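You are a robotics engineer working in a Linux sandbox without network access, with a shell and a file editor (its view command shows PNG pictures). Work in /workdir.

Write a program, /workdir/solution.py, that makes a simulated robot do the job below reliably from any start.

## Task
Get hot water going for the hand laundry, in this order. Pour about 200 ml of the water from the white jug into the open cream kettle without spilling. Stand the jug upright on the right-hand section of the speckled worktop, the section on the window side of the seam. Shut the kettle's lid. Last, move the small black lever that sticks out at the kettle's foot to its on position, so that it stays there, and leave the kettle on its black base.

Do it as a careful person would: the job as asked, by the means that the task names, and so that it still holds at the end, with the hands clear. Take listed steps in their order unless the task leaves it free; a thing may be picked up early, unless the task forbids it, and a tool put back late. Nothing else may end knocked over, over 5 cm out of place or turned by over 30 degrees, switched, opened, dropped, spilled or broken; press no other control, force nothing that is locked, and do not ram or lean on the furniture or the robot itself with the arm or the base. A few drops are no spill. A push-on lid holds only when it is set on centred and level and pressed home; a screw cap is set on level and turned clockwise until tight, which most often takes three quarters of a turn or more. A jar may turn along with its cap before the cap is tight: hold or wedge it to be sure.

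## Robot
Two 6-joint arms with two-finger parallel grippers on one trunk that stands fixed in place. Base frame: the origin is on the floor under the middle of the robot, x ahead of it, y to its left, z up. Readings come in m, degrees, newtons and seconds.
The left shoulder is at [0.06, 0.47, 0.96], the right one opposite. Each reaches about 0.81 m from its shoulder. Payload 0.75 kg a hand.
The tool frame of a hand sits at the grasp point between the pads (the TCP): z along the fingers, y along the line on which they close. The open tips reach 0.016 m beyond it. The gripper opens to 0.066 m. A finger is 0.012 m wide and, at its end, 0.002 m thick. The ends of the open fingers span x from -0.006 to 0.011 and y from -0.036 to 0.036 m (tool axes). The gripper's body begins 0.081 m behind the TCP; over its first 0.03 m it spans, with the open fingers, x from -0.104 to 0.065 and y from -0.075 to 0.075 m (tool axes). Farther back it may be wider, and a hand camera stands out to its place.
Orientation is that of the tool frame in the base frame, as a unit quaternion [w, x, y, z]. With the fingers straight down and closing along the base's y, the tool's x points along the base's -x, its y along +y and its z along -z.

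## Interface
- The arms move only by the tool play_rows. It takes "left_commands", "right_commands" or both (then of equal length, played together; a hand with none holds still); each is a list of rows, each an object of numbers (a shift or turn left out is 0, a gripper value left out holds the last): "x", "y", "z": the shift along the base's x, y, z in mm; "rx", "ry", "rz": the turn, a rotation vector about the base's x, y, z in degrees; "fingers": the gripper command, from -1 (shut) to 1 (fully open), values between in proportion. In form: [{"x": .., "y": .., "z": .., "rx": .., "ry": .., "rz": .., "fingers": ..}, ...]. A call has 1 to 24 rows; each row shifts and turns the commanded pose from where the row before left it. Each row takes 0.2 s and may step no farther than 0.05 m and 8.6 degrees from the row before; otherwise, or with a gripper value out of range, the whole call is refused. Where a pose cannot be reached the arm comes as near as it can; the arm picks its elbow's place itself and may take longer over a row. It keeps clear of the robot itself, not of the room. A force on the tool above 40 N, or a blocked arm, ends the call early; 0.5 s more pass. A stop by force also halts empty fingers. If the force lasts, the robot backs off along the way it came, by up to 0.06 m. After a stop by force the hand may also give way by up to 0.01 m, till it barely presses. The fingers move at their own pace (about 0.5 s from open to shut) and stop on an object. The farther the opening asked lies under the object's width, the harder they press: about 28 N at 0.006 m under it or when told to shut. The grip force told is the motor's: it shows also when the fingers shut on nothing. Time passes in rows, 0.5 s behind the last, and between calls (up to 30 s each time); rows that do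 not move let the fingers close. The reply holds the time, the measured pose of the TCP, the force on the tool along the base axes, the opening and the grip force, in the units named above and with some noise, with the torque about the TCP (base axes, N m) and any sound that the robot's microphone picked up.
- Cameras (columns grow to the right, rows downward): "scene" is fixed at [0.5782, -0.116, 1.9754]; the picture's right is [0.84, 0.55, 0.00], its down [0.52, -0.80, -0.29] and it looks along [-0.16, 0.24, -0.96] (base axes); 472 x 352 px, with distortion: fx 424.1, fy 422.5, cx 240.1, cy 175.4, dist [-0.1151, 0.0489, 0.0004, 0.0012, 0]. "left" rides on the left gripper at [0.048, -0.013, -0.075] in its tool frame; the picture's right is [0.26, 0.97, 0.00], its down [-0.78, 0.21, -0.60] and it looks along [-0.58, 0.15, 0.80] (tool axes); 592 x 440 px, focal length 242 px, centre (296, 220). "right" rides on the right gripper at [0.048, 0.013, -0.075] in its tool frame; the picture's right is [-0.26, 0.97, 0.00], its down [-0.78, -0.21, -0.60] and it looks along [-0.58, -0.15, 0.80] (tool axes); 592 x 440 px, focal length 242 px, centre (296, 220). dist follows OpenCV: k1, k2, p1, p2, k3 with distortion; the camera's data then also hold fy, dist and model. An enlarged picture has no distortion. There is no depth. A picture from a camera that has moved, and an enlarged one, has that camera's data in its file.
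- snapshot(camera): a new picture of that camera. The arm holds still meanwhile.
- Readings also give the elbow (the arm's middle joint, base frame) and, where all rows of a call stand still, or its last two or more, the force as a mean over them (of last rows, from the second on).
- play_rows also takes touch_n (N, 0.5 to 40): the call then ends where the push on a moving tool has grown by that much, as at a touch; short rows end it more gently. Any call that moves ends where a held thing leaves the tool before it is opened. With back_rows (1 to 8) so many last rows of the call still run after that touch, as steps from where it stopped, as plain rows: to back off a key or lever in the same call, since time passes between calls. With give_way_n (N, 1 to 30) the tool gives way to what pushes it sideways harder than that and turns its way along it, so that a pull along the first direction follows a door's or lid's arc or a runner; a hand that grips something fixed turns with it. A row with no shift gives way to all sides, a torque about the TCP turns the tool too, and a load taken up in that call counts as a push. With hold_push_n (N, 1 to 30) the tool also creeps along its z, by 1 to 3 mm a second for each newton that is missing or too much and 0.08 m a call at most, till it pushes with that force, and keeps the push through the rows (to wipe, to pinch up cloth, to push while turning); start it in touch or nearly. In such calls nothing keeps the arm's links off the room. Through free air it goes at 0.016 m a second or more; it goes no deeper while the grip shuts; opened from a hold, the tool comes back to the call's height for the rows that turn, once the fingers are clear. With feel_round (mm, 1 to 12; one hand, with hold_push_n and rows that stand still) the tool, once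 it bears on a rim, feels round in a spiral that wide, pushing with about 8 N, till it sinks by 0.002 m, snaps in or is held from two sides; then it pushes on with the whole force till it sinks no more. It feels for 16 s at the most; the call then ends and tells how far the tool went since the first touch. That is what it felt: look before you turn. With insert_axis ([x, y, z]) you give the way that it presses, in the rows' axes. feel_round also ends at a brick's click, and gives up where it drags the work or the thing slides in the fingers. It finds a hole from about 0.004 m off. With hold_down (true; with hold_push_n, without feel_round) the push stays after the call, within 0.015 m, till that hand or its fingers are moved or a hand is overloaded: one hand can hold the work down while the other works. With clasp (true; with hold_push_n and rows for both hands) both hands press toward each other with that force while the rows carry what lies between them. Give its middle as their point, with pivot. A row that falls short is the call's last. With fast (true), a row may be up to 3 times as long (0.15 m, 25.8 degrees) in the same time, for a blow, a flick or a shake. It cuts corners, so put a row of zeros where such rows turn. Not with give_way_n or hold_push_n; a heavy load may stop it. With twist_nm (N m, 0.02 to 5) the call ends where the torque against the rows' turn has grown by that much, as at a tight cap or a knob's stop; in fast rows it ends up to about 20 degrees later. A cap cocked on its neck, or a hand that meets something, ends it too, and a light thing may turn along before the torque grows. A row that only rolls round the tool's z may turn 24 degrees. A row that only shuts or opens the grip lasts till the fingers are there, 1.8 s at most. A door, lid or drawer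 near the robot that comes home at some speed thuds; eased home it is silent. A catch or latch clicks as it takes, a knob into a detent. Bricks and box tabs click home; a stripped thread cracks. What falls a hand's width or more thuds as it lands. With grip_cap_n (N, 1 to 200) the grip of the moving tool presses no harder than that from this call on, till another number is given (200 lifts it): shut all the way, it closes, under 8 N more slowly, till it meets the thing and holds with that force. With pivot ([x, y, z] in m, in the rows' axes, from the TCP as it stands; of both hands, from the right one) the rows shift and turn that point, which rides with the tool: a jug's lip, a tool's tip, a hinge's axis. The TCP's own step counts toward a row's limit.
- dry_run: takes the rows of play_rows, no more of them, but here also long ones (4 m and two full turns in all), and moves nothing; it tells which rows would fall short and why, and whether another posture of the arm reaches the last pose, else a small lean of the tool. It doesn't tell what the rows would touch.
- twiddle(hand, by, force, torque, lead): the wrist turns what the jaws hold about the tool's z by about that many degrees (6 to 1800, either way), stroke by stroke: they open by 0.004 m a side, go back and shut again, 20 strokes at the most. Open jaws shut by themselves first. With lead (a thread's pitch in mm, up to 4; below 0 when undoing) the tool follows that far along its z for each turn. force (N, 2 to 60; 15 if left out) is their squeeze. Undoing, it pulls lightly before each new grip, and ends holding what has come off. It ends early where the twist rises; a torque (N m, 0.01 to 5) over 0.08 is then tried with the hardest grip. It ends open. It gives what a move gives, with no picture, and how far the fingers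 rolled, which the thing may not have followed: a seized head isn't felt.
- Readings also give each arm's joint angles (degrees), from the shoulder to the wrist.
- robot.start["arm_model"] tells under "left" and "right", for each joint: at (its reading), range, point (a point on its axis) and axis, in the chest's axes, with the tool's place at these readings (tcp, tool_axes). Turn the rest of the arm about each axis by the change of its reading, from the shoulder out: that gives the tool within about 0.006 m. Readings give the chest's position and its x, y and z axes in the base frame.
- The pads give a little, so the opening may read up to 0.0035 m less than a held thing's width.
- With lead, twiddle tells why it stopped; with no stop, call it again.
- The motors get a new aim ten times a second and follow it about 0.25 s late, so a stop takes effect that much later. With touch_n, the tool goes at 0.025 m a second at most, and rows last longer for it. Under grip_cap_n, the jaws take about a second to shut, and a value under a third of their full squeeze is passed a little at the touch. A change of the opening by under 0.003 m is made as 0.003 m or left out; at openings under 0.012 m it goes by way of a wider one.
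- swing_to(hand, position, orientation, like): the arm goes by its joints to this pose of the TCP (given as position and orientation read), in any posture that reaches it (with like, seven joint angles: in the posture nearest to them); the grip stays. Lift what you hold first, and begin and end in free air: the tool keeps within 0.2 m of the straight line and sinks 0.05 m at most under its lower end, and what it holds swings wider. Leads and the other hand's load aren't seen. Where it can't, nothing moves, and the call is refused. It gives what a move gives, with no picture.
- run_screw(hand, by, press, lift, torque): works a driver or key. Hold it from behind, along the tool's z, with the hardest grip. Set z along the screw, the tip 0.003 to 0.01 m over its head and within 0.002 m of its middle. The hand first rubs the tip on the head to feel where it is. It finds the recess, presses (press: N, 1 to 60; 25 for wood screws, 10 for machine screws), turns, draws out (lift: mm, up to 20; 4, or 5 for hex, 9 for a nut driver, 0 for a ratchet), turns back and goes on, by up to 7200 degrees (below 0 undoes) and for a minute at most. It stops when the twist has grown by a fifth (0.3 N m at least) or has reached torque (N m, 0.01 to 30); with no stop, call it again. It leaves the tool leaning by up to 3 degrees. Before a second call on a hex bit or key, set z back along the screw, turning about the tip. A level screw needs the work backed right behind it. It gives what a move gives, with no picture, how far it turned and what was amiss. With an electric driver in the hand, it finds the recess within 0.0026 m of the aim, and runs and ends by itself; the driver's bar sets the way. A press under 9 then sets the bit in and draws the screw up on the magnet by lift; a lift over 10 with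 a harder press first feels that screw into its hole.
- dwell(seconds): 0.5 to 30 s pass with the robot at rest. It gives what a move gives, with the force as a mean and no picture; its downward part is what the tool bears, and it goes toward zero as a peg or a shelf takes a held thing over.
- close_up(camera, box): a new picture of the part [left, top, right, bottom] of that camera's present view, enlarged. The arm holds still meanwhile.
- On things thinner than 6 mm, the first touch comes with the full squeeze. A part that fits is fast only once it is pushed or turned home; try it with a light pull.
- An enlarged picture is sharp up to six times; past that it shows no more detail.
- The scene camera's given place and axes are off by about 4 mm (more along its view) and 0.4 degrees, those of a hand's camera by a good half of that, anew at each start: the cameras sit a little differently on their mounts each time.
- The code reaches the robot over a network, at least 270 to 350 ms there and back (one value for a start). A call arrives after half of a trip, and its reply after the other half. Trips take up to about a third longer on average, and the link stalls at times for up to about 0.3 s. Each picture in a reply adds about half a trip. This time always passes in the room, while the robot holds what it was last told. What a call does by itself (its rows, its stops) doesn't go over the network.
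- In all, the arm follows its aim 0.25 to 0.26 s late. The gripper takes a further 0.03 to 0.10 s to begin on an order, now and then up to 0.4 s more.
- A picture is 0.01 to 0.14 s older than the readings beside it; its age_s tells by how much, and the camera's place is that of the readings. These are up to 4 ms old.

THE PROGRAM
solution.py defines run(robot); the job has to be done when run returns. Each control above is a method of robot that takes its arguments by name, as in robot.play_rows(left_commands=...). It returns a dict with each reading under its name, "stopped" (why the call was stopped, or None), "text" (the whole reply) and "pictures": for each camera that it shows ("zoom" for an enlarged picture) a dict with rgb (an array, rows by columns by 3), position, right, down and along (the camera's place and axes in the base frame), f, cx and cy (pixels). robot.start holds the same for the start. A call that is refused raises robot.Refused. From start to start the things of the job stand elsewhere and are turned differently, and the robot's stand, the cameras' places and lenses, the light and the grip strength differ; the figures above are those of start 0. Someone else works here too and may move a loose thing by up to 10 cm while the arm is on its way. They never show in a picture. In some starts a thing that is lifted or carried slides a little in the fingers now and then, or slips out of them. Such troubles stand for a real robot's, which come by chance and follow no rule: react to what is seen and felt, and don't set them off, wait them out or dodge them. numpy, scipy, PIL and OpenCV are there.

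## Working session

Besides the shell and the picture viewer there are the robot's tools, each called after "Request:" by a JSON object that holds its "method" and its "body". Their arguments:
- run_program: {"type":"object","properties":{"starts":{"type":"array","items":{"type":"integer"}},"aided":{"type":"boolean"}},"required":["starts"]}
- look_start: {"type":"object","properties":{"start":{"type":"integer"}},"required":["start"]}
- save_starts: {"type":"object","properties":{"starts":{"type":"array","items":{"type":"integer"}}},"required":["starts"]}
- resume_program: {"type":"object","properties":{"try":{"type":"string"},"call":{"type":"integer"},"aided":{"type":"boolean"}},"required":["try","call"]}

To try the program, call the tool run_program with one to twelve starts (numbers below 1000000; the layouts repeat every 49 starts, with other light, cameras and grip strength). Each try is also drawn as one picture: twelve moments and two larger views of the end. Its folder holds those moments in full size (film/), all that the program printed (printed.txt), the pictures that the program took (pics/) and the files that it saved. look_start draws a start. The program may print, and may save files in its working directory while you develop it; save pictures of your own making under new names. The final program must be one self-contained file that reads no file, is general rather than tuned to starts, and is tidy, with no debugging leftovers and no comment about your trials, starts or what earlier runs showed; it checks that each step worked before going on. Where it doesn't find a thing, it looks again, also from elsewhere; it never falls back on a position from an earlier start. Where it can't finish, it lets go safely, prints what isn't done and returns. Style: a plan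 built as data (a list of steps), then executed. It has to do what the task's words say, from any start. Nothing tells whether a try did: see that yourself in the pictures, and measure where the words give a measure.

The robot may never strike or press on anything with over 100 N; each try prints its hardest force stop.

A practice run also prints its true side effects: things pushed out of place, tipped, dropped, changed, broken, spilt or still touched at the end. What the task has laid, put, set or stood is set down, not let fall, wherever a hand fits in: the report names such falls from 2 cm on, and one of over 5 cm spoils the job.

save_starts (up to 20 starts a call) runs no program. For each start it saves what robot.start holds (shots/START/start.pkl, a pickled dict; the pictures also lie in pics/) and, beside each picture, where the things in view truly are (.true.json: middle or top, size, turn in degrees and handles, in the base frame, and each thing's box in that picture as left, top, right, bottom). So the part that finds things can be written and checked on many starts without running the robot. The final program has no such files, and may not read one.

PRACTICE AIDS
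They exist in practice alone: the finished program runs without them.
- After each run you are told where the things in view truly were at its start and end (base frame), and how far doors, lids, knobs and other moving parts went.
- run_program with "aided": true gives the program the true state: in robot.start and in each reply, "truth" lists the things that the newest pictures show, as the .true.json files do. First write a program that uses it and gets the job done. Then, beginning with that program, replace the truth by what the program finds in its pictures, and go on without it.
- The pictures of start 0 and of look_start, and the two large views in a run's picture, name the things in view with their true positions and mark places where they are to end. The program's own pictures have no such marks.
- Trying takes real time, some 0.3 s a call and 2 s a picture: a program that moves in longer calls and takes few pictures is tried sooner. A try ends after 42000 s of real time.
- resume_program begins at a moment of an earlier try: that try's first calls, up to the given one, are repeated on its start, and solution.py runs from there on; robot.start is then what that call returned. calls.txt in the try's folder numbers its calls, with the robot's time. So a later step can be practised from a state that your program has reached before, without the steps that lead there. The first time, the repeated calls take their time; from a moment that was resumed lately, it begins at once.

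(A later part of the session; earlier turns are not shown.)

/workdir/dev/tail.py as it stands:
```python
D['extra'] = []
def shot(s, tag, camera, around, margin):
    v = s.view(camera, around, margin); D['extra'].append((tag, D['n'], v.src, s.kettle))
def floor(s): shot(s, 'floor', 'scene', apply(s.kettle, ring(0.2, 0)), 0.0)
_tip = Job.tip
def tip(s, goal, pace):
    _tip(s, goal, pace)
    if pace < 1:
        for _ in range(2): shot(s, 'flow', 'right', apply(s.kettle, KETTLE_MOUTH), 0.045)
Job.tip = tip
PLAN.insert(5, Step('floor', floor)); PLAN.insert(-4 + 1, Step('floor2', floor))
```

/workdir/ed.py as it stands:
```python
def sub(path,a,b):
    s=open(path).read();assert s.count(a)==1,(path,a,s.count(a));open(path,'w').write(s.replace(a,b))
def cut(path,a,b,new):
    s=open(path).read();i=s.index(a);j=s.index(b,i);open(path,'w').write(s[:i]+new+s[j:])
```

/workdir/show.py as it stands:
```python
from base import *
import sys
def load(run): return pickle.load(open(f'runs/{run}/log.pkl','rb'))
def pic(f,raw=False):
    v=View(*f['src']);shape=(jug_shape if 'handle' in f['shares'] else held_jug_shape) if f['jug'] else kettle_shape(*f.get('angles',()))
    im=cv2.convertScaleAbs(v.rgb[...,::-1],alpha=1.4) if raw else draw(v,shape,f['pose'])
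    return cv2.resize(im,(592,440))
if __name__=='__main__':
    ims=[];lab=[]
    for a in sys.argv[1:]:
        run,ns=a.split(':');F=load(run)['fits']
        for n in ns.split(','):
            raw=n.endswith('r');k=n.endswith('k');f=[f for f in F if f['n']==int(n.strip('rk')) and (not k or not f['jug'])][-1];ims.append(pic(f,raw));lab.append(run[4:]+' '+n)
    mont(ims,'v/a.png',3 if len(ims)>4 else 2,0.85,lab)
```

```bash
cd /workdir; for s in 5 0; do echo == $s; grep -E 'watch|TEXT|PRINT|let go|seized|close_in \[|stroke|found' runs/015_start$s/dev.txt | cut -c1-200; done; python gauge.py 015_start5 015_start0 | sed 's/np.float64//g'
```

```text
== 5
4 found kettle [0.568 0.28  0.77 ] -90 true False
6 found jug [ 0.359 -0.     0.77 ] 91 true [ 0.5  2.2 -0.5  0.   0.   0.1]
7 stroke left side -84 pitch 55 angle 14
9   match jug close_in [-3.9 -1.5 -3.7  1.4  1.4  1.7] all 0.98 body 1.00 handle 0.80 rim 0.99
16 seized l p [416.   1. 891.] lag [-2.   2.5 -5.3  0.1  1.1 -0.1] F [-1.  2.  3.] w 0.0059 ([0.36, 0.019, 0.844], 90.0, 2, [0.769, 0.919])
30 let go ([0.428, 0.007, 0.843], 108.0, 0, [0.77, 0.915])
33 found jug [ 0.435 -0.01   0.77 ] 109 true [ 1.   2.9 -0.5  0.   0.   0.7]
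43   match jug close_in [  1.9 -17.8  11.4  -3.3  -1.3  -1.1] all 0.77 body 0.85 handle 0.74
45   match jug close_in [ 1.6 -2.6  0.2 -0.5 -0.6 -2.5] all 0.81 body 0.70 handle 0.85
53 seized l p [421.  47. 909.] lag [-0.6  1.6  2.  -1.1  0.7 -0.8] F [-0. -0.  6.] w 0.0147 ([0.428, 0.007, 0.843], 107.0, 0, [0.77, 0.916])
59 let go ([0.429, 0.005, 0.843], 107.0, 0, [0.77, 0.915])
59 PRINT Could not take the jug by its handle: the fingers did not close on the handle
63 found jug [ 0.436 -0.012  0.77 ] 107 true [ 1.   2.5 -0.5  0.   0.   0.1]
73   match jug close_in [  0.1 -16.8  12.7  -3.   -0.6  -0.4] all 0.69 body 0.90 handle 0.58
75   match jug close_in [-0.2  0.7  2.6 -0.1 -0.2  0.2] all 0.69 body 0.67 handle 0.69
83 seized l p [417.  46. 911.] lag [-1.5  1.4  0.2  0.2  1.  -0.7] F [ 1. -3.  3.] w 0.0073 ([0.428, 0.01, 0.847], 107.0, 4, [0.769, 0.925])
89 watch 4.7 est [0.414 0.443 0.992] 130 4.7 true ([0.423, 0.454, 0.984], 130.0, 4, [0.906, 1.062]) l p [ 400.  483. 1048.] lag [-6.3  4.5 -4.4  0.9  2.2 -0.3] F [-14.   2.  -3.] w 0.0073
91 watch 20.6 est [0.449 0.429 1.015] 130 20.6 true ([0.453, 0.438, 1.013], 129.0, 21, [0.916, 1.11]) l p [ 443.  453. 1088.] lag [ -2.1   2.2 -10.5   0.7   2.8  -0.2] F [ -4.   3. -11.] w 0.0073
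93 watch 41.0 est [0.464 0.416 1.055] 130 41.0 true ([0.465, 0.414, 1.054], 128.0, 42, [0.946, 1.162]) l p [ 471.  410. 1133.] lag [-3.4  2.1 -4.5 -0.   1.9 -0.4] F [-10.  10.  -7.] w 0.0073
95 watch 55.1 est [0.476 0.379 1.05 ] 130 55.1 true ([0.481, 0.385, 1.047], 127.0, 55, [0.939, 1.155]) l p [ 498.  369. 1123.] lag [-1.8  3.3 -7.2 -0.4  2.1 -0.1] F [-11.  10.  -7.] w 0.0071
100 watch 64.6 est [0.489 0.379 1.061] 130 64.6 true ([0.493, 0.38, 1.059], 124.0, 64, [0.953, 1.165]) l p [ 519.  357. 1131.] lag [-2.1  2.  -7.5 -1.   1.7  0.3] F [-12.  11.  -8.] w 0.0071
104 watch 70.6 est [0.492 0.372 1.071] 132 70.6 true ([0.496, 0.374, 1.068], 123.0, 70, [0.967, 1.17]) l p [ 526.  344. 1137.] lag [-0.4  1.5 -5.7 -0.7  1.2  0.5] F [-13.  11.  -7.] w 0.0071
108 watch 74.0 est [0.491 0.367 1.074] 130 74.0 true ([0.496, 0.371, 1.072], 119.0, 74, [0.972, 1.172]) l p [ 529.  340. 1138.] lag [-0.3  1.  -4.8 -0.7  1.3  0.2] F [-11.  10.  -7.] w 0.0069
110 watch 73.4 est [0.491 0.37  1.074] 130 73.4 true ([0.496, 0.371, 1.072], 119.0, 74, [0.972, 1.172]) l p [ 529.  340. 1138.] lag [-0.3  1.  -4.8 -0.7  1.3  0.2] F [-11.  10.  -7.] w 0.0069
130 let go ([0.439, 0.017, 0.843], 104.0, 0, [0.77, 0.915])
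134 found jug [ 0.445 -0.001  0.77 ] 105 true [ 0.7  2.3 -0.5  0.   0.   0.5]
152    TEXT None ['heard: click']
164    TEXT None ['heard: click']
168 PRINT Done: 210 ml poured, jug stood down, lid shut, kettle on.
== 0
4 found kettle [0.576 0.29  0.77 ] -90 true False
6 found jug [0.458 0.006 0.77 ] 111 true [ 5.6 10.1 -0.5  0.   0.  -0.7]
17   match jug close_in [-2.1 -3.9  4.4  0.9 -0.9  1. ] all 0.82 body 0.92 handle 0.75
19   match jug close_in [-0.7 -0.2 -0.4  0.   0.2  0. ] all 0.82 body 0.91 handle 0.76
27 seized l p [431.  66. 907.] lag [-1.1  2.7  0.6 -0.7  0.7 -0.5] F [ 0. -0.  4.] w 0.0082 ([0.444, 0.02, 0.844], 111.0, 1, [0.769, 0.919])
33 watch 2.7 est [0.45  0.434 0.995] 129 2.7 true ([0.435, 0.446, 0.993], 128.0, 3, [0.916, 1.07]) l p [ 410.  483. 1056.] lag [-6.9  2.1 -4.3  0.9  2.3 -0.9] F [-14.   3.  -3.] w 0.0078
35 watch 24.4 est [0.444 0.457 1.027] 130 24.4 true ([0.442, 0.449, 1.025], 128.0, 25, [0.925, 1.124]) l p [ 432.  467. 1099.] lag [  0.7   2.6 -14.1   0.3   3.7  -0.5] F [  0.  -0. -15.] w 0.0078
37 watch 40.3 est [0.469 0.42  1.056] 131 40.3 true ([0.465, 0.409, 1.053], 128.0, 40, [0.946, 1.161]) l p [ 468.  412. 1130.] lag [-2.6  3.4 -6.1 -0.6  2.1 -0.4] F [-11.  10.  -8.] w 0.0078
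39 watch 54.9 est [0.486 0.398 1.053] 131 54.9 true ([0.482, 0.387, 1.05], 128.0, 56, [0.942, 1.158]) l p [ 499.  375. 1124.] lag [-1.7  2.8 -5.8 -0.6  2.1  0.1] F [-11.  10.  -9.] w 0.0077
44 watch 71.5 est [0.495 0.371 1.063] 130 71.5 true ([0.492, 0.373, 1.062], 126.0, 68, [0.959, 1.165]) l p [ 518.  350. 1130.] lag [-1.7  2.9 -5.3 -1.2  1.9  0.5] F [-13.  12.  -7.] w 0.0074
48 watch 70.2 est [0.492 0.369 1.075] 130 70.2 true ([0.496, 0.381, 1.074], 127.0, 70, [0.973, 1.175]) l p [ 524.  356. 1140.] lag [-2.8  1.5 -5.4 -1.   1.9  0.3] F [-12.  11.  -8.] w 0.0074
52 watch 76.9 est [0.513 0.399 1.079] 131 76.9 true ([0.508, 0.389, 1.078], 126.0, 77, [0.982, 1.174]) l p [ 541.  359. 1140.] lag [-1.6  2.  -4.4 -0.7  1.9  0.4] F [-13.  11.  -7.] w 0.0074
54 watch 76.2 est [0.513 0.4   1.08 ] 131 76.2 true ([0.508, 0.389, 1.078], 126.0, 77, [0.982, 1.174]) l p [ 541.  359. 1140.] lag [-1.6  2.  -4.4 -0.7  1.9  0.4] F [-13.  11.  -7.] w 0.0074
74 let go ([0.426, 0.013, 0.843], 104.0, 0, [0.77, 0.915])
78 found jug [0.436 0.004 0.77 ] 104 true [ 5.4 10.7 -0.5  0.   0.  -0.2]
98    TEXT None ['heard: click']
109    TEXT None ['heard: click']
113 PRINT Done: 200 ml poured, jug stood down, lid shut, kettle on.
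015_start5 [((34.2), (-21.7), 649), ((34.2), (-21.6), 650)]
015_start0 [((34.2), (-22.3), 639), ((34.2), (-22.2), 640)]
```

```bash
cd /workdir && ls && wc -l src/*.py dev/*.py
```

```text
base.py
build.py
calib.py
dev
ed.py
gauge.py
geo.py
held.py
jugfit.py
lib0.py
lib1.py
mont.py
pics
plan1.py
rimfit.py
runs
shapes_dev.py
shots
show.py
solution.py
src
start0
summ.py
t1.py
t10.py
t11.py
t12.py
t13.py
t14.py
t15.py
t16.py
t17.py
t18.py
t2.py
t3.py
t4.py
t5.py
t6.py
t7.py
t8.py
t9.py
v
   64 src/a_geom.py
  108 src/b_shapes.py
  236 src/c_vision.py
  115 src/d_arm.py
   77 src/e_measure.py
  481 src/f_job.py
   46 src/g_plan.py
   36 dev/cal.py
   16 dev/collect.py
   90 dev/log.py
   20 dev/shuttle.py
   11 dev/tail.py
 1300 total
```

```bash
cd /workdir && cat src/a_geom.py src/b_shapes.py
```

```text
import re
from collections import Counter, namedtuple
from itertools import product

import cv2
import numpy as np
from scipy.spatial.transform import Rotation

inv, norm = np.linalg.inv, np.linalg.norm
UP = np.array([0.0, 0.0, 1.0])
WORKTOP = 0.77


# ---------------------------------------------------------------- poses (4 x 4, metres and degrees)

def shift(x=0.0, y=0.0, z=0.0):
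    pose = np.eye(4)
    pose[:3, 3] = x, y, z
    return pose


def turn(x=0.0, y=0.0, z=0.0):
    """The turn by a rotation vector."""
    pose = np.eye(4)
    pose[:3, :3] = cv2.Rodrigues(np.radians([x, y, z]).astype(float))[0]
    return pose


def aim(azimuth, pitch, roll=0.0):
    """A tool whose fingers point along azimuth and down by pitch; at roll 0 they close level."""
    return turn(z=azimuth) @ turn(y=90 + pitch) @ turn(z=roll)


def apply(pose, points):
    return np.asarray(points, float) @ pose[:3, :3].T + pose[:3, 3]


def wrap(angle):
    return (angle + 180.0) % 360.0 - 180.0


def heading(vector):
    return float(np.degrees(np.arctan2(vector[1], vector[0])))


def lean(pose):
    return float(np.degrees(np.arccos(np.clip(pose[2, 2], -1, 1))))


def difference(start, end):
    """The shift and the rotation vector, in base axes, that lead from start to end."""
    spin = Rotation.from_matrix(end[:3, :3] @ start[:3, :3].T).as_rotvec(degrees=True)
    return np.r_[end[:3, 3] - start[:3, 3], spin]


def moved(pose, step):
    """The pose shifted, and turned about its own origin, by a step as difference() gives it."""
    result = turn(*step[3:]) @ pose
    result[:3, 3] = pose[:3, 3] + step[:3]
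    return result


def levelled(pose):
    return shift(*pose[:3, 3]) @ turn(z=heading(pose[:3, 0]))


# ---------------------------------------------------------------- shapes of the things
# Each has its origin on the worktop under the body's axis and its x axis toward the handle.

DARK, PALE = "dark", "pale"
ROUND = np.radians(np.arange(0, 360, 5.0))


def ring(radius, z, x=0.0):
    return np.c_[x + radius * np.cos(ROUND), radius * np.sin(ROUND), np.full(len(ROUND), z)]


def ball(x, z, radius):
    k = np.arange(80) + 0.5
    height, spin = 1 - k / 40, k * 2.39996
    wide = np.sqrt(1 - height ** 2)
    return np.array([x, 0, z]) + radius * np.c_[wide * np.cos(spin), wide * np.sin(spin), height]


def tube(line, radius):
    return [np.vstack([ball(*a, radius), ball(*b, radius)]) for a, b in zip(line, line[1:])]


def block(xs, ys, zs):
    return np.array([[x, y, z] for x in xs for y in ys for z in zs])


def about(x, z, angle):
    """The turn about a level hinge that crosses the x axis."""
    return shift(x, 0, z) @ turn(y=angle) @ shift(-x, 0, -z)


FINGER = np.vstack([block((-0.006, 0.010), (-0.001, 0.004), (0.017,)),
                    block((-0.018, 0.014), (-0.001, 0.030), (-0.025,)),
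                    block((-0.030, 0.022), (0.002, 0.050), (-0.035, -0.07))])

JUG_HEIGHT, JUG_RADIUS, JUG_LIP = 0.145, 0.0588, (-0.070, 0.0, 0.145)
JUG_FLOOR, JUG_FLOOR_RADIUS, JUG_FLARE, JUG_POURING_RADIUS = 0.0035, 0.0478, 0.066, 0.0615
SPOUT = np.cos(np.minimum(np.abs(ROUND - np.pi) / np.radians(32), 1) * np.pi / 2) ** 2
JUG_RIM = ring(JUG_RADIUS + 0.0111 * SPOUT, 0.1445)
JUG_BODY = np.vstack([ring(0.0505, 0.0008), ring(0.0601, 0.143)])
JUG_HANDLE = tube([(0.064, 0.1307), (0.0816, 0.1307), (0.0902, 0.1271), (0.0938, 0.1185),
                   (0.0903, 0.0489), (0.0867, 0.0403), (0.0781, 0.0367), (0.057, 0.0367)], 0.0054)


def jug_shape(eye):
    """The jug as seen from eye: its convex pieces from back to front, and the bright line of its rim."""
    handle = [("handle", PALE, piece) for piece in JUG_HANDLE]
    spout = np.vstack([JUG_RIM[SPOUT > 0], ring(0.055, 0.095)[SPOUT > 0]])
    trunk = [("body", None, spout), ("body", PALE, JUG_BODY)]
    mouth = [("mouth", None, JUG_RIM * [1.05, 1.05, 1])] if eye[2] > JUG_HEIGHT + 0.01 else []
    pieces = handle + trunk + mouth if eye[0] < 0.05 else trunk + handle + mouth
    return pieces, JUG_RIM if mouth else None


def held_jug_shape(eye):
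    """The jug without its handle, which the hand hides."""
    pieces = [piece for piece in jug_shape(eye)[0] if piece[0] != "handle"]
    return pieces, JUG_RIM if len(pieces) > 2 else None


def round_jug_shape(eye):
    """What the jug shows whichever way it is turned."""
    return [("body", PALE, JUG_BODY), ("mouth", None, ring(0.062, 0.1445))], ring(JUG_RADIUS, 0.1445)


KETTLE_HEIGHT, LID_HINGE, LID_OPEN = 0.212, (0.061, 0.215), 82.0
LEVER_SIDE, LEVER_HINGE, LEVER_ON = -60.0, (0.0726, 0.038), 14.0
KETTLE_BASE = np.vstack([ring(0.090, 0.0), ring(0.0895, 0.0248)])
KETTLE_MOUTH = ring(0.0593, KETTLE_HEIGHT)
KETTLE_BODY = np.vstack([ring(0.0796, 0.0334), KETTLE_MOUTH])
KETTLE_SPOUT = np.array([[x, side * y, KETTLE_HEIGHT] for side in (-1, 1)
                         for x, y in ((-0.0434, 0.0323), (-0.0765, 0.0112), (-0.0805, 0.001))])
KETTLE_HANDLE = tube([(0.066, 0.1974), (0.0978, 0.1974), (0.1155, 0.19), (0.1229, 0.1723),
                      (0.1265, 0.085), (0.1191, 0.0673), (0.1014, 0.0599), (0.08, 0.0599)], 0.0112)
LID = np.maximum(np.vstack([ring(0.0579, 0.2118, -0.0011), ring(0.0579, 0.2185, -0.0011),
                            ring(0.03, 0.225, -0.0011)]), [-0.0457, -1, -1])
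KNOB = np.vstack([ring(0.0116, 0.2367, -0.0145), ring(0.0116, 0.2407, -0.0145), ring(0.008, 0.2437, -0.0145)])
STEM = block((0.078, 0.098), (-0.004, 0.004), (0.035, 0.040))
PADDLE = block((0.0974, 0.1267), (-0.0128, 0.0128), (0.0365, 0.0395))
GAUGE = np.array([apply(turn(z=side), [radius, 0, z]) for side in (-113, -103, -93)
                  for radius, z in ((0.0778, 0.051), (0.0654, 0.161))])


def kettle_shape(lid=LID_OPEN, lever=0.0):
    """The kettle's shape with its lid and its lever at these angles."""
    sides = [("handle", DARK, piece) for piece in KETTLE_HANDLE]
    sides += [("lever", DARK, apply(turn(z=LEVER_SIDE) @ about(*LEVER_HINGE, lever), piece)) for piece in (STEM, PADDLE)]
    top = [("lid", DARK, apply(about(*LID_HINGE, lid), piece)) for piece in (LID, KNOB)]

    def shape(eye):
        near = [piece for piece in sides if piece[2].mean(0)[:2] @ eye[:2] > 0]
        far = [piece for piece in sides if piece[2].mean(0)[:2] @ eye[:2] <= 0]
        body = [("body", PALE, KETTLE_BODY)]
        if apply(turn(z=103), eye)[0] > 0.065 + 0.2 * norm(eye):
            body.append(("gauge", DARK, GAUGE))
        if eye[2] > KETTLE_HEIGHT:
            body += [("mouth", DARK, KETTLE_MOUTH), ("mouth", DARK, KETTLE_SPOUT)] + near + top
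        else:
            body = top + body + near
        return [("base", DARK, KETTLE_BASE)] + far + body, None

    return shape


JUG_BULK = np.vstack([JUG_BODY, JUG_RIM] + JUG_HANDLE)
KETTLE_BULK = np.vstack([points for _, _, points in kettle_shape()(UP)[0]])
```

```bash
cd /workdir && cat src/c_vision.py src/d_arm.py
```

```text
# ---------------------------------------------------------------- fitting a shape to the edges in a picture

BRIGHTER_OUTSIDE, DARKER_OUTSIDE, EITHER, RIDGE = range(4)


class View:
    """A picture with its camera. screens: convex sets of points that hide what lies behind them."""

    def __init__(self, picture, screens=()):
        self.rgb = np.ascontiguousarray(picture["rgb"])
        self.eye = np.array(picture["position"], float)
        self.axes = np.array([picture["right"], picture["down"], picture["along"]], float)
        self.focal = np.array([picture["f"], picture.get("fy", picture["f"])], float)
        self.centre = np.array([picture["cx"], picture["cy"]], float) - 0.5
        self.dist = picture.get("dist")
        self.size = np.array(self.rgb.shape[1::-1])
        self.light = np.log(self.rgb.astype(np.float32).mean(2) + 12)
        self.maps = {}
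        self.free = np.ones(self.light.shape, np.uint8)
        for points in screens:
            self.paint(self.free, points, 0)

    def project(self, points):
        local = (np.asarray(points, float) - self.eye) @ self.axes.T
        flat = local[..., :2] / np.maximum(local[..., 2:], 1e-3)
        if self.dist is not None:
            r2 = np.minimum((flat ** 2).sum(-1, keepdims=True), 1.0)
            flat = flat * (1 + self.dist[0] * r2 + self.dist[1] * r2 ** 2)
        return flat * self.focal + self.centre

    def ray(self, pixel):
        direction = np.r_[(np.asarray(pixel) - self.centre) / self.focal, 1] @ self.axes
        return direction / norm(direction)

    def paint(self, image, points, value):
        """Fills the outline of a convex set of points; gives the numbers of the points on that outline."""
        pixels = np.clip(self.project(points), -2e4, 2e4)
        hull = cv2.convexHull(pixels.astype(np.float32), returnPoints=False)[:, 0]
        cv2.fillConvexPoly(image, (pixels[hull] * 4).round().astype(np.int32), value, shift=2)
        return hull

    def holds(self, pixels, margin=0):
        u, v = np.moveaxis(np.clip(pixels, 0, self.size - 1).astype(int), -1, 0)
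        return np.all((pixels >= margin) & (pixels < self.size - 1 - margin), axis=-1) & (self.free[v, u] > 0)

    def scale(self, point):
        """Pixels per metre at a point."""
        return self.focal[0] / max((point - self.eye) @ self.axes[2], 0.02)

    def edge_maps(self, shrink):
        """For each kind of edge and each of 16 directions, how much each pixel looks like it."""
        if shrink not in self.maps:
            small, free = (cv2.resize(image, None, fx=1 / shrink, fy=1 / shrink, interpolation=cv2.INTER_AREA)
                           for image in (self.light, self.free))
            small = cv2.GaussianBlur(small, (0, 0), 0.7)
            gx, gy = (cv2.Sobel(small, -1, dx, 1 - dx) / 8 for dx in (1, 0))
            xx, xy, yy = (cv2.Sobel(small, -1, dx, 2 - dx) / 4 for dx in (2, 1, 0))
            pale = np.clip((small - np.percentile(small, 85) + 1.0) / 0.4, 0, 1)
            maps = np.zeros((4, 16) + small.shape, np.float32)
            for k in range(16):
                c, s = np.cos(k * np.pi / 8), np.sin(k * np.pi / 8)
                across, along = c * gx + s * gy, np.abs(c * gy - s * gx)
                crest = -(c * c * xx + 2 * c * s * xy + s * s * yy) - np.abs(s * s * xx - 2 * c * s * xy + c * c * yy)
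                kinds = [(across - along, 0.08, 1), (-across - along, 0.08, 1),
                         (np.abs(across) - along, 0.015, np.roll(pale, (round(2 * s), round(2 * c)), (0, 1))),
                         (crest, 0.012, pale * np.roll(pale, (round(2 * s), round(2 * c)), (0, 1)))]
                for kind, (value, half, weight) in enumerate(kinds):
                    value = np.maximum(value, 0)
                    value = value / (value + half) * weight * free
                    maps[kind, k] = cv2.GaussianBlur(cv2.dilate(value, np.ones((2, 2))), (0, 0), 0.6)
            self.maps[shrink] = maps
        return self.maps[shrink]


def read(image, pixels):
    pixels = np.asarray(pixels, np.float32)
    return cv2.remap(image, pixels[..., 0], pixels[..., 1], cv2.INTER_LINEAR, borderMode=cv2.BORDER_REPLICATE)


def outline(view, shape, pose, spacing):
    """The edges that a shape shows: their points (in its frame), normals in the picture, kinds and parts."""
    eye = apply(inv(pose), view.eye)
    pieces, ridge = shape(eye)
    labels = np.zeros(view.size[::-1], np.uint8)
    loops = [points[view.paint(labels, apply(pose, points), number)]
             for number, (_, _, points) in enumerate(pieces, 1)]
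    parts = np.array(["room"] + [piece[0] for piece in pieces])
    dark = np.array([False] + [piece[1] == DARK for piece in pieces])
    found = []
    for number, loop in enumerate(loops + ([] if ridge is None else [ridge]), 1):
        loop = np.vstack([loop, loop[:1]])
        run = np.r_[0, np.cumsum(norm(np.diff(loop, axis=0), axis=1))]
        marks = np.arange(spacing / 2, run[-1], spacing)
        before, points, after = (np.stack([np.interp(marks + d, run, c, period=run[-1]) for c in loop.T], 1)
                                 for d in (-0.001, 0, 0.001))
        pixels = view.project(apply(pose, points))
        along = view.project(apply(pose, after)) - view.project(apply(pose, before))
        normals = np.c_[along[:, 1], -along[:, 0]] / (norm(along, axis=1, keepdims=True) + 1e-9)
        keep = view.holds(pixels, 4)
        points, pixels, normals = points[keep], pixels[keep], normals[keep]
        inside, outside = (labels[tuple((pixels + d * normals).round().astype(int).T[::-1])] for d in (-2, 2))
        if number > len(pieces):
            keep, kinds, part = np.ones(len(points), bool), np.full(len(points), RIDGE), "rim"
        else:
            keep = (inside == number) & (outside < number) & (parts[outside] != parts[number])
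            keep &= ~(dark[number] & dark[outside]) & (pieces[number - 1][1] is not None)
            kinds = np.where(dark[number], BRIGHTER_OUTSIDE, np.where(dark[outside], DARKER_OUTSIDE, EITHER))
            part = parts[number]
        found.append((points[keep], normals[keep], kinds[keep], np.full(keep.sum(), part)))
    return [np.concatenate(column) for column in zip(*found)]


def sweep(view, shape, pose, reach, grain):
    """Slides the shape's outline over the picture; gives the best score and the pose that goes with it."""
    points, normals, kinds, _ = outline(view, shape, pose, 4 * grain)
    if len(points) < 20:
        return 0.0, pose
    middle = apply(pose, points.mean(0))
    scale = view.scale(middle)
    shrink = max(1.0, 2 ** (round(2 * np.log2(scale * grain)) / 2))
    maps = view.edge_maps(shrink)
    n = int(reach * scale / shrink) + 1
    total = np.zeros((2 * n + 1, 2 * n + 1), np.float32)
    cells = ((view.project(apply(pose, points)) + 0.5) / shrink).astype(int)
    directions = np.round(np.arctan2(normals[:, 1], normals[:, 0]) * 8 / np.pi).astype(int) % 16
    for (u, v), kind, k in zip(cells, kinds, directions):
        patch = maps[kind, k, max(v - n, 0):v + n + 1, max(u - n, 0):u + n + 1]
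        top, left = max(n - v, 0), max(n - u, 0)
        total[top:top + patch.shape[0], left:left + patch.shape[1]] += patch
    v, u = np.unravel_index(total.argmax(), total.shape)
    slide = np.array([u - n, v - n]) * shrink / scale @ view.axes[:2]
    return float(total.max()) / max(len(points), 0.1 / grain), shift(*slide) @ pose


def nearest_edges(view, pixels, normals, kinds, width, ridge_px):
    """Along each normal, the offset of the likeliest edge within width, and how clear that edge is."""
    step = max(0.5, width / 12)
    offsets = np.arange(-20, 21) * step
    tangents = normals[:, ::-1] * [-1, 1]

    def profile(extra):
        line = pixels[:, None] + (offsets + extra[:, None])[..., None] * normals[:, None]
        return sum(read(view.light, line + k * tangents[:, None]) for k in (-3, -1.5, 0, 1.5, 3)) / 5

    gap = np.where(kinds == RIDGE, np.maximum(ridge_px, 1.3), max(1.0, step))
    before, middle, after = profile(-gap), profile(0 * gap), profile(gap)
    rise = after - before
    crest = middle - (before + after) / 2 - 0.25 * np.abs(rise)
    value = np.choose(kinds[:, None], [rise / 0.2, -rise / 0.2, np.abs(rise) / 0.08, crest / 0.04])
    value = np.maximum(value, 0)
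    peak = (value >= np.roll(value, 1, 1)) & (value > np.roll(value, -1, 1)) & (np.abs(offsets) <= width)
    clear = peak * value / (value + 1)
    best = np.clip((clear * np.exp(-0.5 * (offsets / (0.7 * width)) ** 2)).argmax(1), 1, len(offsets) - 2)
    rows = np.arange(len(best))
    low, top, high = (value[rows, best + k] for k in (-1, 0, 1))
    between = np.clip(0.5 * (high - low) / np.maximum(2 * top - low - high, 1e-6), -0.5, 0.5)
    return offsets[best] + between * step, clear[rows, best]


def fit(views, shape, pose, spread, prior=None, widths=(0.008, 0.005, 0.003, 0.002, 0.0015, 0.0015)):
    """Draws a pose onto the edges in the views. spread: how far it may lie from prior (m, degrees).
    Gives the pose and, for each part, the share of its outline that met a clear edge."""
    prior = pose if prior is None else prior
    nudges = np.diag([1e-4] * 3 + [0.05] * 3)
    for width in widths:
        slopes, offsets, weights, names, noise = [], [], [], [], []
        for view in views:
            points, normals, kinds, parts = outline(view, shape, pose, 0.003)
            if len(points) == 0:
                continue
            world = apply(pose, points)
            pixels = view.project(world)
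            scales = view.focal[0] / np.maximum((world - view.eye) @ view.axes[2], 0.02)
            scale = np.median(scales)
            offset, clear = nearest_edges(view, pixels, normals, kinds, max(2.0, width * scale), 0.002 * scales)
            slopes.append(np.stack([((view.project(apply(moved(pose, d), points)) - pixels) * normals).sum(1) / d.sum()
                                    for d in nudges], 1))
            offsets.append(offset), weights.append(clear), names.append(parts)
            noise.append(np.full(len(offset), max(0.6, 0.25 * width * scale)))
        if not slopes:
            return pose, {"all": 0.0}
        slopes, offsets, weights, names, noise = map(np.concatenate, (slopes, offsets, weights, names, noise))
        step, stiffness = np.zeros(6), np.diag(1 / np.square(spread))
        stiffness[3:, 3:] = pose[:3, :3] @ stiffness[3:, 3:] @ pose[:3, :3].T
        for _ in range(6):
            miss = (offsets - slopes @ step) / noise
            weight = 0.2 * weights ** 2 / noise ** 2 / (1 + (miss / 1.5) ** 2) ** 2
            step = np.linalg.solve(slopes.T * weight @ slopes + stiffness,
                                   slopes.T * weight @ offsets + stiffness @ difference(pose, prior))
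        pose = moved(pose, step)
    met = (np.abs(miss) < 2) & (weights > 0.4)
    return pose, {"all": float(met.sum() / max(len(met), 120)), **{str(n): float(met[names == n].mean()) for n in np.unique(names)}}


def stood(view, pose, level):
    """The pose slid along the line of sight until it stands at this level."""
    sight = pose[:3, 3] + 0.1 * UP - view.eye
    return shift(*(sight * (level - pose[2, 3]) / min(sight[2], -0.02))) @ pose


def scan(view, shape, yaws, grain):
    """The likeliest places of a shape anywhere on the worktop, best first."""
    found = []
    for x, y, yaw in product(np.arange(0.25, 0.71, 0.11), np.arange(-0.33, 0.56, 0.11), yaws):
        pose = shift(x, y, WORKTOP) @ turn(z=yaw)
        if view.holds(view.project(pose[:3, 3] + 0.1 * UP), -40):
            score, pose = sweep(view, shape, pose, 0.06, grain)
            found.append((score, stood(view, pose, WORKTOP)))
    places = []
    for _, pose in sorted(found, key=lambda entry: -entry[0]):
        if all(norm(pose[:2, 3] - other[:2, 3]) > 0.05 for other in places):
            places.append(pose)
    return places[:6]


def match(view, shape, guess, reach, turns, spread, depths=(0.0,)):
    """The best fit of a shape within reach of a guess, starting from these turns and depths."""
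    sight = guess[:3, 3] + 0.1 * UP - view.eye
    grain = 0.002 if len(depths) == 1 else 0.003
    swept = [sweep(view, shape, shift(*depth * sight / norm(sight)) @ guess @ turn(z=yaw), reach, grain)
             for yaw, depth in product(turns, depths)]
    swept.sort(key=lambda entry: -entry[0])

    def refine(pose, **options):
        return fit([view], shape, pose, spread, shift(*guess[:3, 3] - pose[:3, 3]) @ pose, **options)

    def best(results):
        return max(results, key=lambda result: result[1]["all"])

    first = best(refine(pose) for _, pose in swept[:3])
    if len(turns) == 1:
        return first
    turned = best(refine(first[0] @ turn(z=yaw), widths=(0.002,)) for yaw in (-16, -12, -8, -4, 4, 8, 12, 16))
    return best([first, refine(turned[0], widths=(0.003, 0.002, 0.0015, 0.0015))])


# ---------------------------------------------------------------- the arms

class Trouble(Exception):
    """A step did not work."""


UPPER_ARM, FOREARM, HAND = 0.3059, 0.300, 0.200
FULL_OPENING = 0.066


def between(start, end, count):
    return [moved(start, difference(start, end) * (k + 1) / count) for k in range(count)]


class Arm:
    """One arm. Its joints are soft, so it keeps the commanded pose apart from the pose that it reads."""

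    def __init__(self, robot, side):
        self.robot, self.side = robot, side
        self.shoulder = np.array([0.06, 0.47 if side == "left" else -0.47, 0.96])
        self.rest = shift(0.30, self.shoulder[1], 1.16) @ aim(0, 90)
        self.note(robot.start)
        self.command = self.pose
        self.clicks = 0

    def note(self, reply):
        w, x, y, z = reply[self.side + "_orientation"]
        self.pose = shift(*reply[self.side + "_position"])
        self.pose[:3, :3] = Rotation.from_quat([x, y, z, w]).as_matrix()
        self.opening = reply[self.side + "_grip_width"]
        self.force = np.array(reply[self.side + "_ft_force"], float)

    def fingers(self):
        return [apply(self.pose, (FINGER + [0, self.opening / 2, 0]) * [1, side, 1]) for side in (-1, 1)]

    def joints(self, pose):
        """Swing, the slopes of upper arm and forearm from the vertical, the three wrist angles; and the span."""
        line = pose[:3, 3] - HAND * pose[:3, 2] - self.shoulder
        span = norm(line)
        corners = [(a * a + span * span - b * b) / (2 * a * span) for a, b in ((UPPER_ARM, FOREARM), (FOREARM, UPPER_ARM))]
        slope, rise, fall = np.degrees(np.arccos(np.clip([line[2] / span] + corners, -1, 1)))
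        wrist = (turn(z=heading(line)) @ turn(y=slope + fall)).T @ pose
        return np.array([heading(line), slope - rise, slope + fall,
                         heading(wrist[:3, 2]), lean(wrist), heading([-wrist[2, 0], wrist[2, 1]])]), span

    def place(self, joints):
        swing, upper, fore, twist, bend, roll = joints
        return (shift(*self.shoulder) @ turn(z=swing) @ turn(y=upper) @ shift(z=UPPER_ARM) @ turn(y=fore - upper)
                @ shift(z=FOREARM) @ turn(z=twist) @ turn(y=bend) @ turn(z=roll) @ shift(z=HAND))

    def ease(self, pose):
        """Below 0 where the arm cannot take the pose; 1 where it is far from all its limits."""
        (_, upper, _, twist, bend, roll), span = self.joints(pose)
        x, _, z = apply(pose, [0, 0, -HAND])
        return min(1.0, (0.596 - span) / 0.05, (span - 0.18) / 0.05, (78 - upper) / 10, (bend - 18) / 20,
                   (120 - bend) / 15, (165 - abs(twist)) / 20, (165 - abs(roll)) / 20, max(x - 0.09, z - 0.97) / 0.03)

    def tucked(self, pose):
        """The resting posture, swung round toward a pose."""
        return self.place(np.r_[self.joints(pose)[0][0], self.joints(self.rest)[0][1:]])

    def by_joints(self, start, end):
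        first, last = self.joints(start)[0], self.joints(end)[0]
        return [self.place(q) for q in np.linspace(first, last, int(np.abs(last - first).max() / 5) + 2)[1:]]

    def send(self, rows, **options):
        """Plays rows. Gives the reply, with "short" set where they were cut short."""
        reply = self.robot.play_rows(**{self.side + "_commands": rows}, **options)
        self.note(reply)
        self.clicks += "click" in reply["text"]
        misses = re.findall(r"short by ([\d.]+) m and ([\d.]+) degrees", reply["text"])
        reply["short"] = bool(reply["stopped"]) or any(float(m) > 0.01 or float(d) > 7 for m, d in misses)
        if reply["short"]:
            self.command = self.pose
        return reply

    def follow(self, poses, step=0.03, angle=7.0, opening=None, **options):
        """Commands a path, in rows no longer than step and angle. Gives the last reply."""
        path = [self.command]
        for pose in poses:
            change = difference(path[-1], pose)
            path += between(path[-1], pose, int(max(norm(change[:3]) / step, norm(change[3:]) / angle)) + 1)
        rows = [dict(zip(("x", "y", "z", "rx", "ry", "rz"), (difference(a, b) * [1e3, 1e3, 1e3, 1, 1, 1]).tolist()))
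                for a, b in zip(path, path[1:])]
        if opening is not None:
            rows[0]["fingers"] = 2 * opening / FULL_OPENING - 1
        self.command = path[-1]
        for first in range(0, len(rows), 24):
            reply = self.send(rows[first:first + 24], **options)
            if reply["short"]:
                break
        return reply

    def move(self, poses, **options):
        reply = self.follow(poses, **options)
        if reply["short"]:
            raise Trouble(f"the {self.side} arm was stopped ({reply['stopped'] or 'out of reach'})")
        return reply

    def shove(self, goal):
        """The command that brings the hand to goal if it lags as it does now."""
        return moved(goal, np.clip(difference(self.pose, self.command), *np.outer((-1, 1), [0.035] * 3 + [7] * 3)))

    def settle(self, goal, tries=3, within=0.002):
        """Leads the command until the pose read is the goal."""
        for _ in range(tries):
            miss = difference(self.pose, goal)
            if norm(miss[:3]) < within and norm(miss[3:]) < 400 * within:
                break
            self.move([self.shove(goal)], step=0.012, angle=3)

    def grip(self, opening):
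        self.send([{"fingers": 2 * opening / FULL_OPENING - 1}])
```

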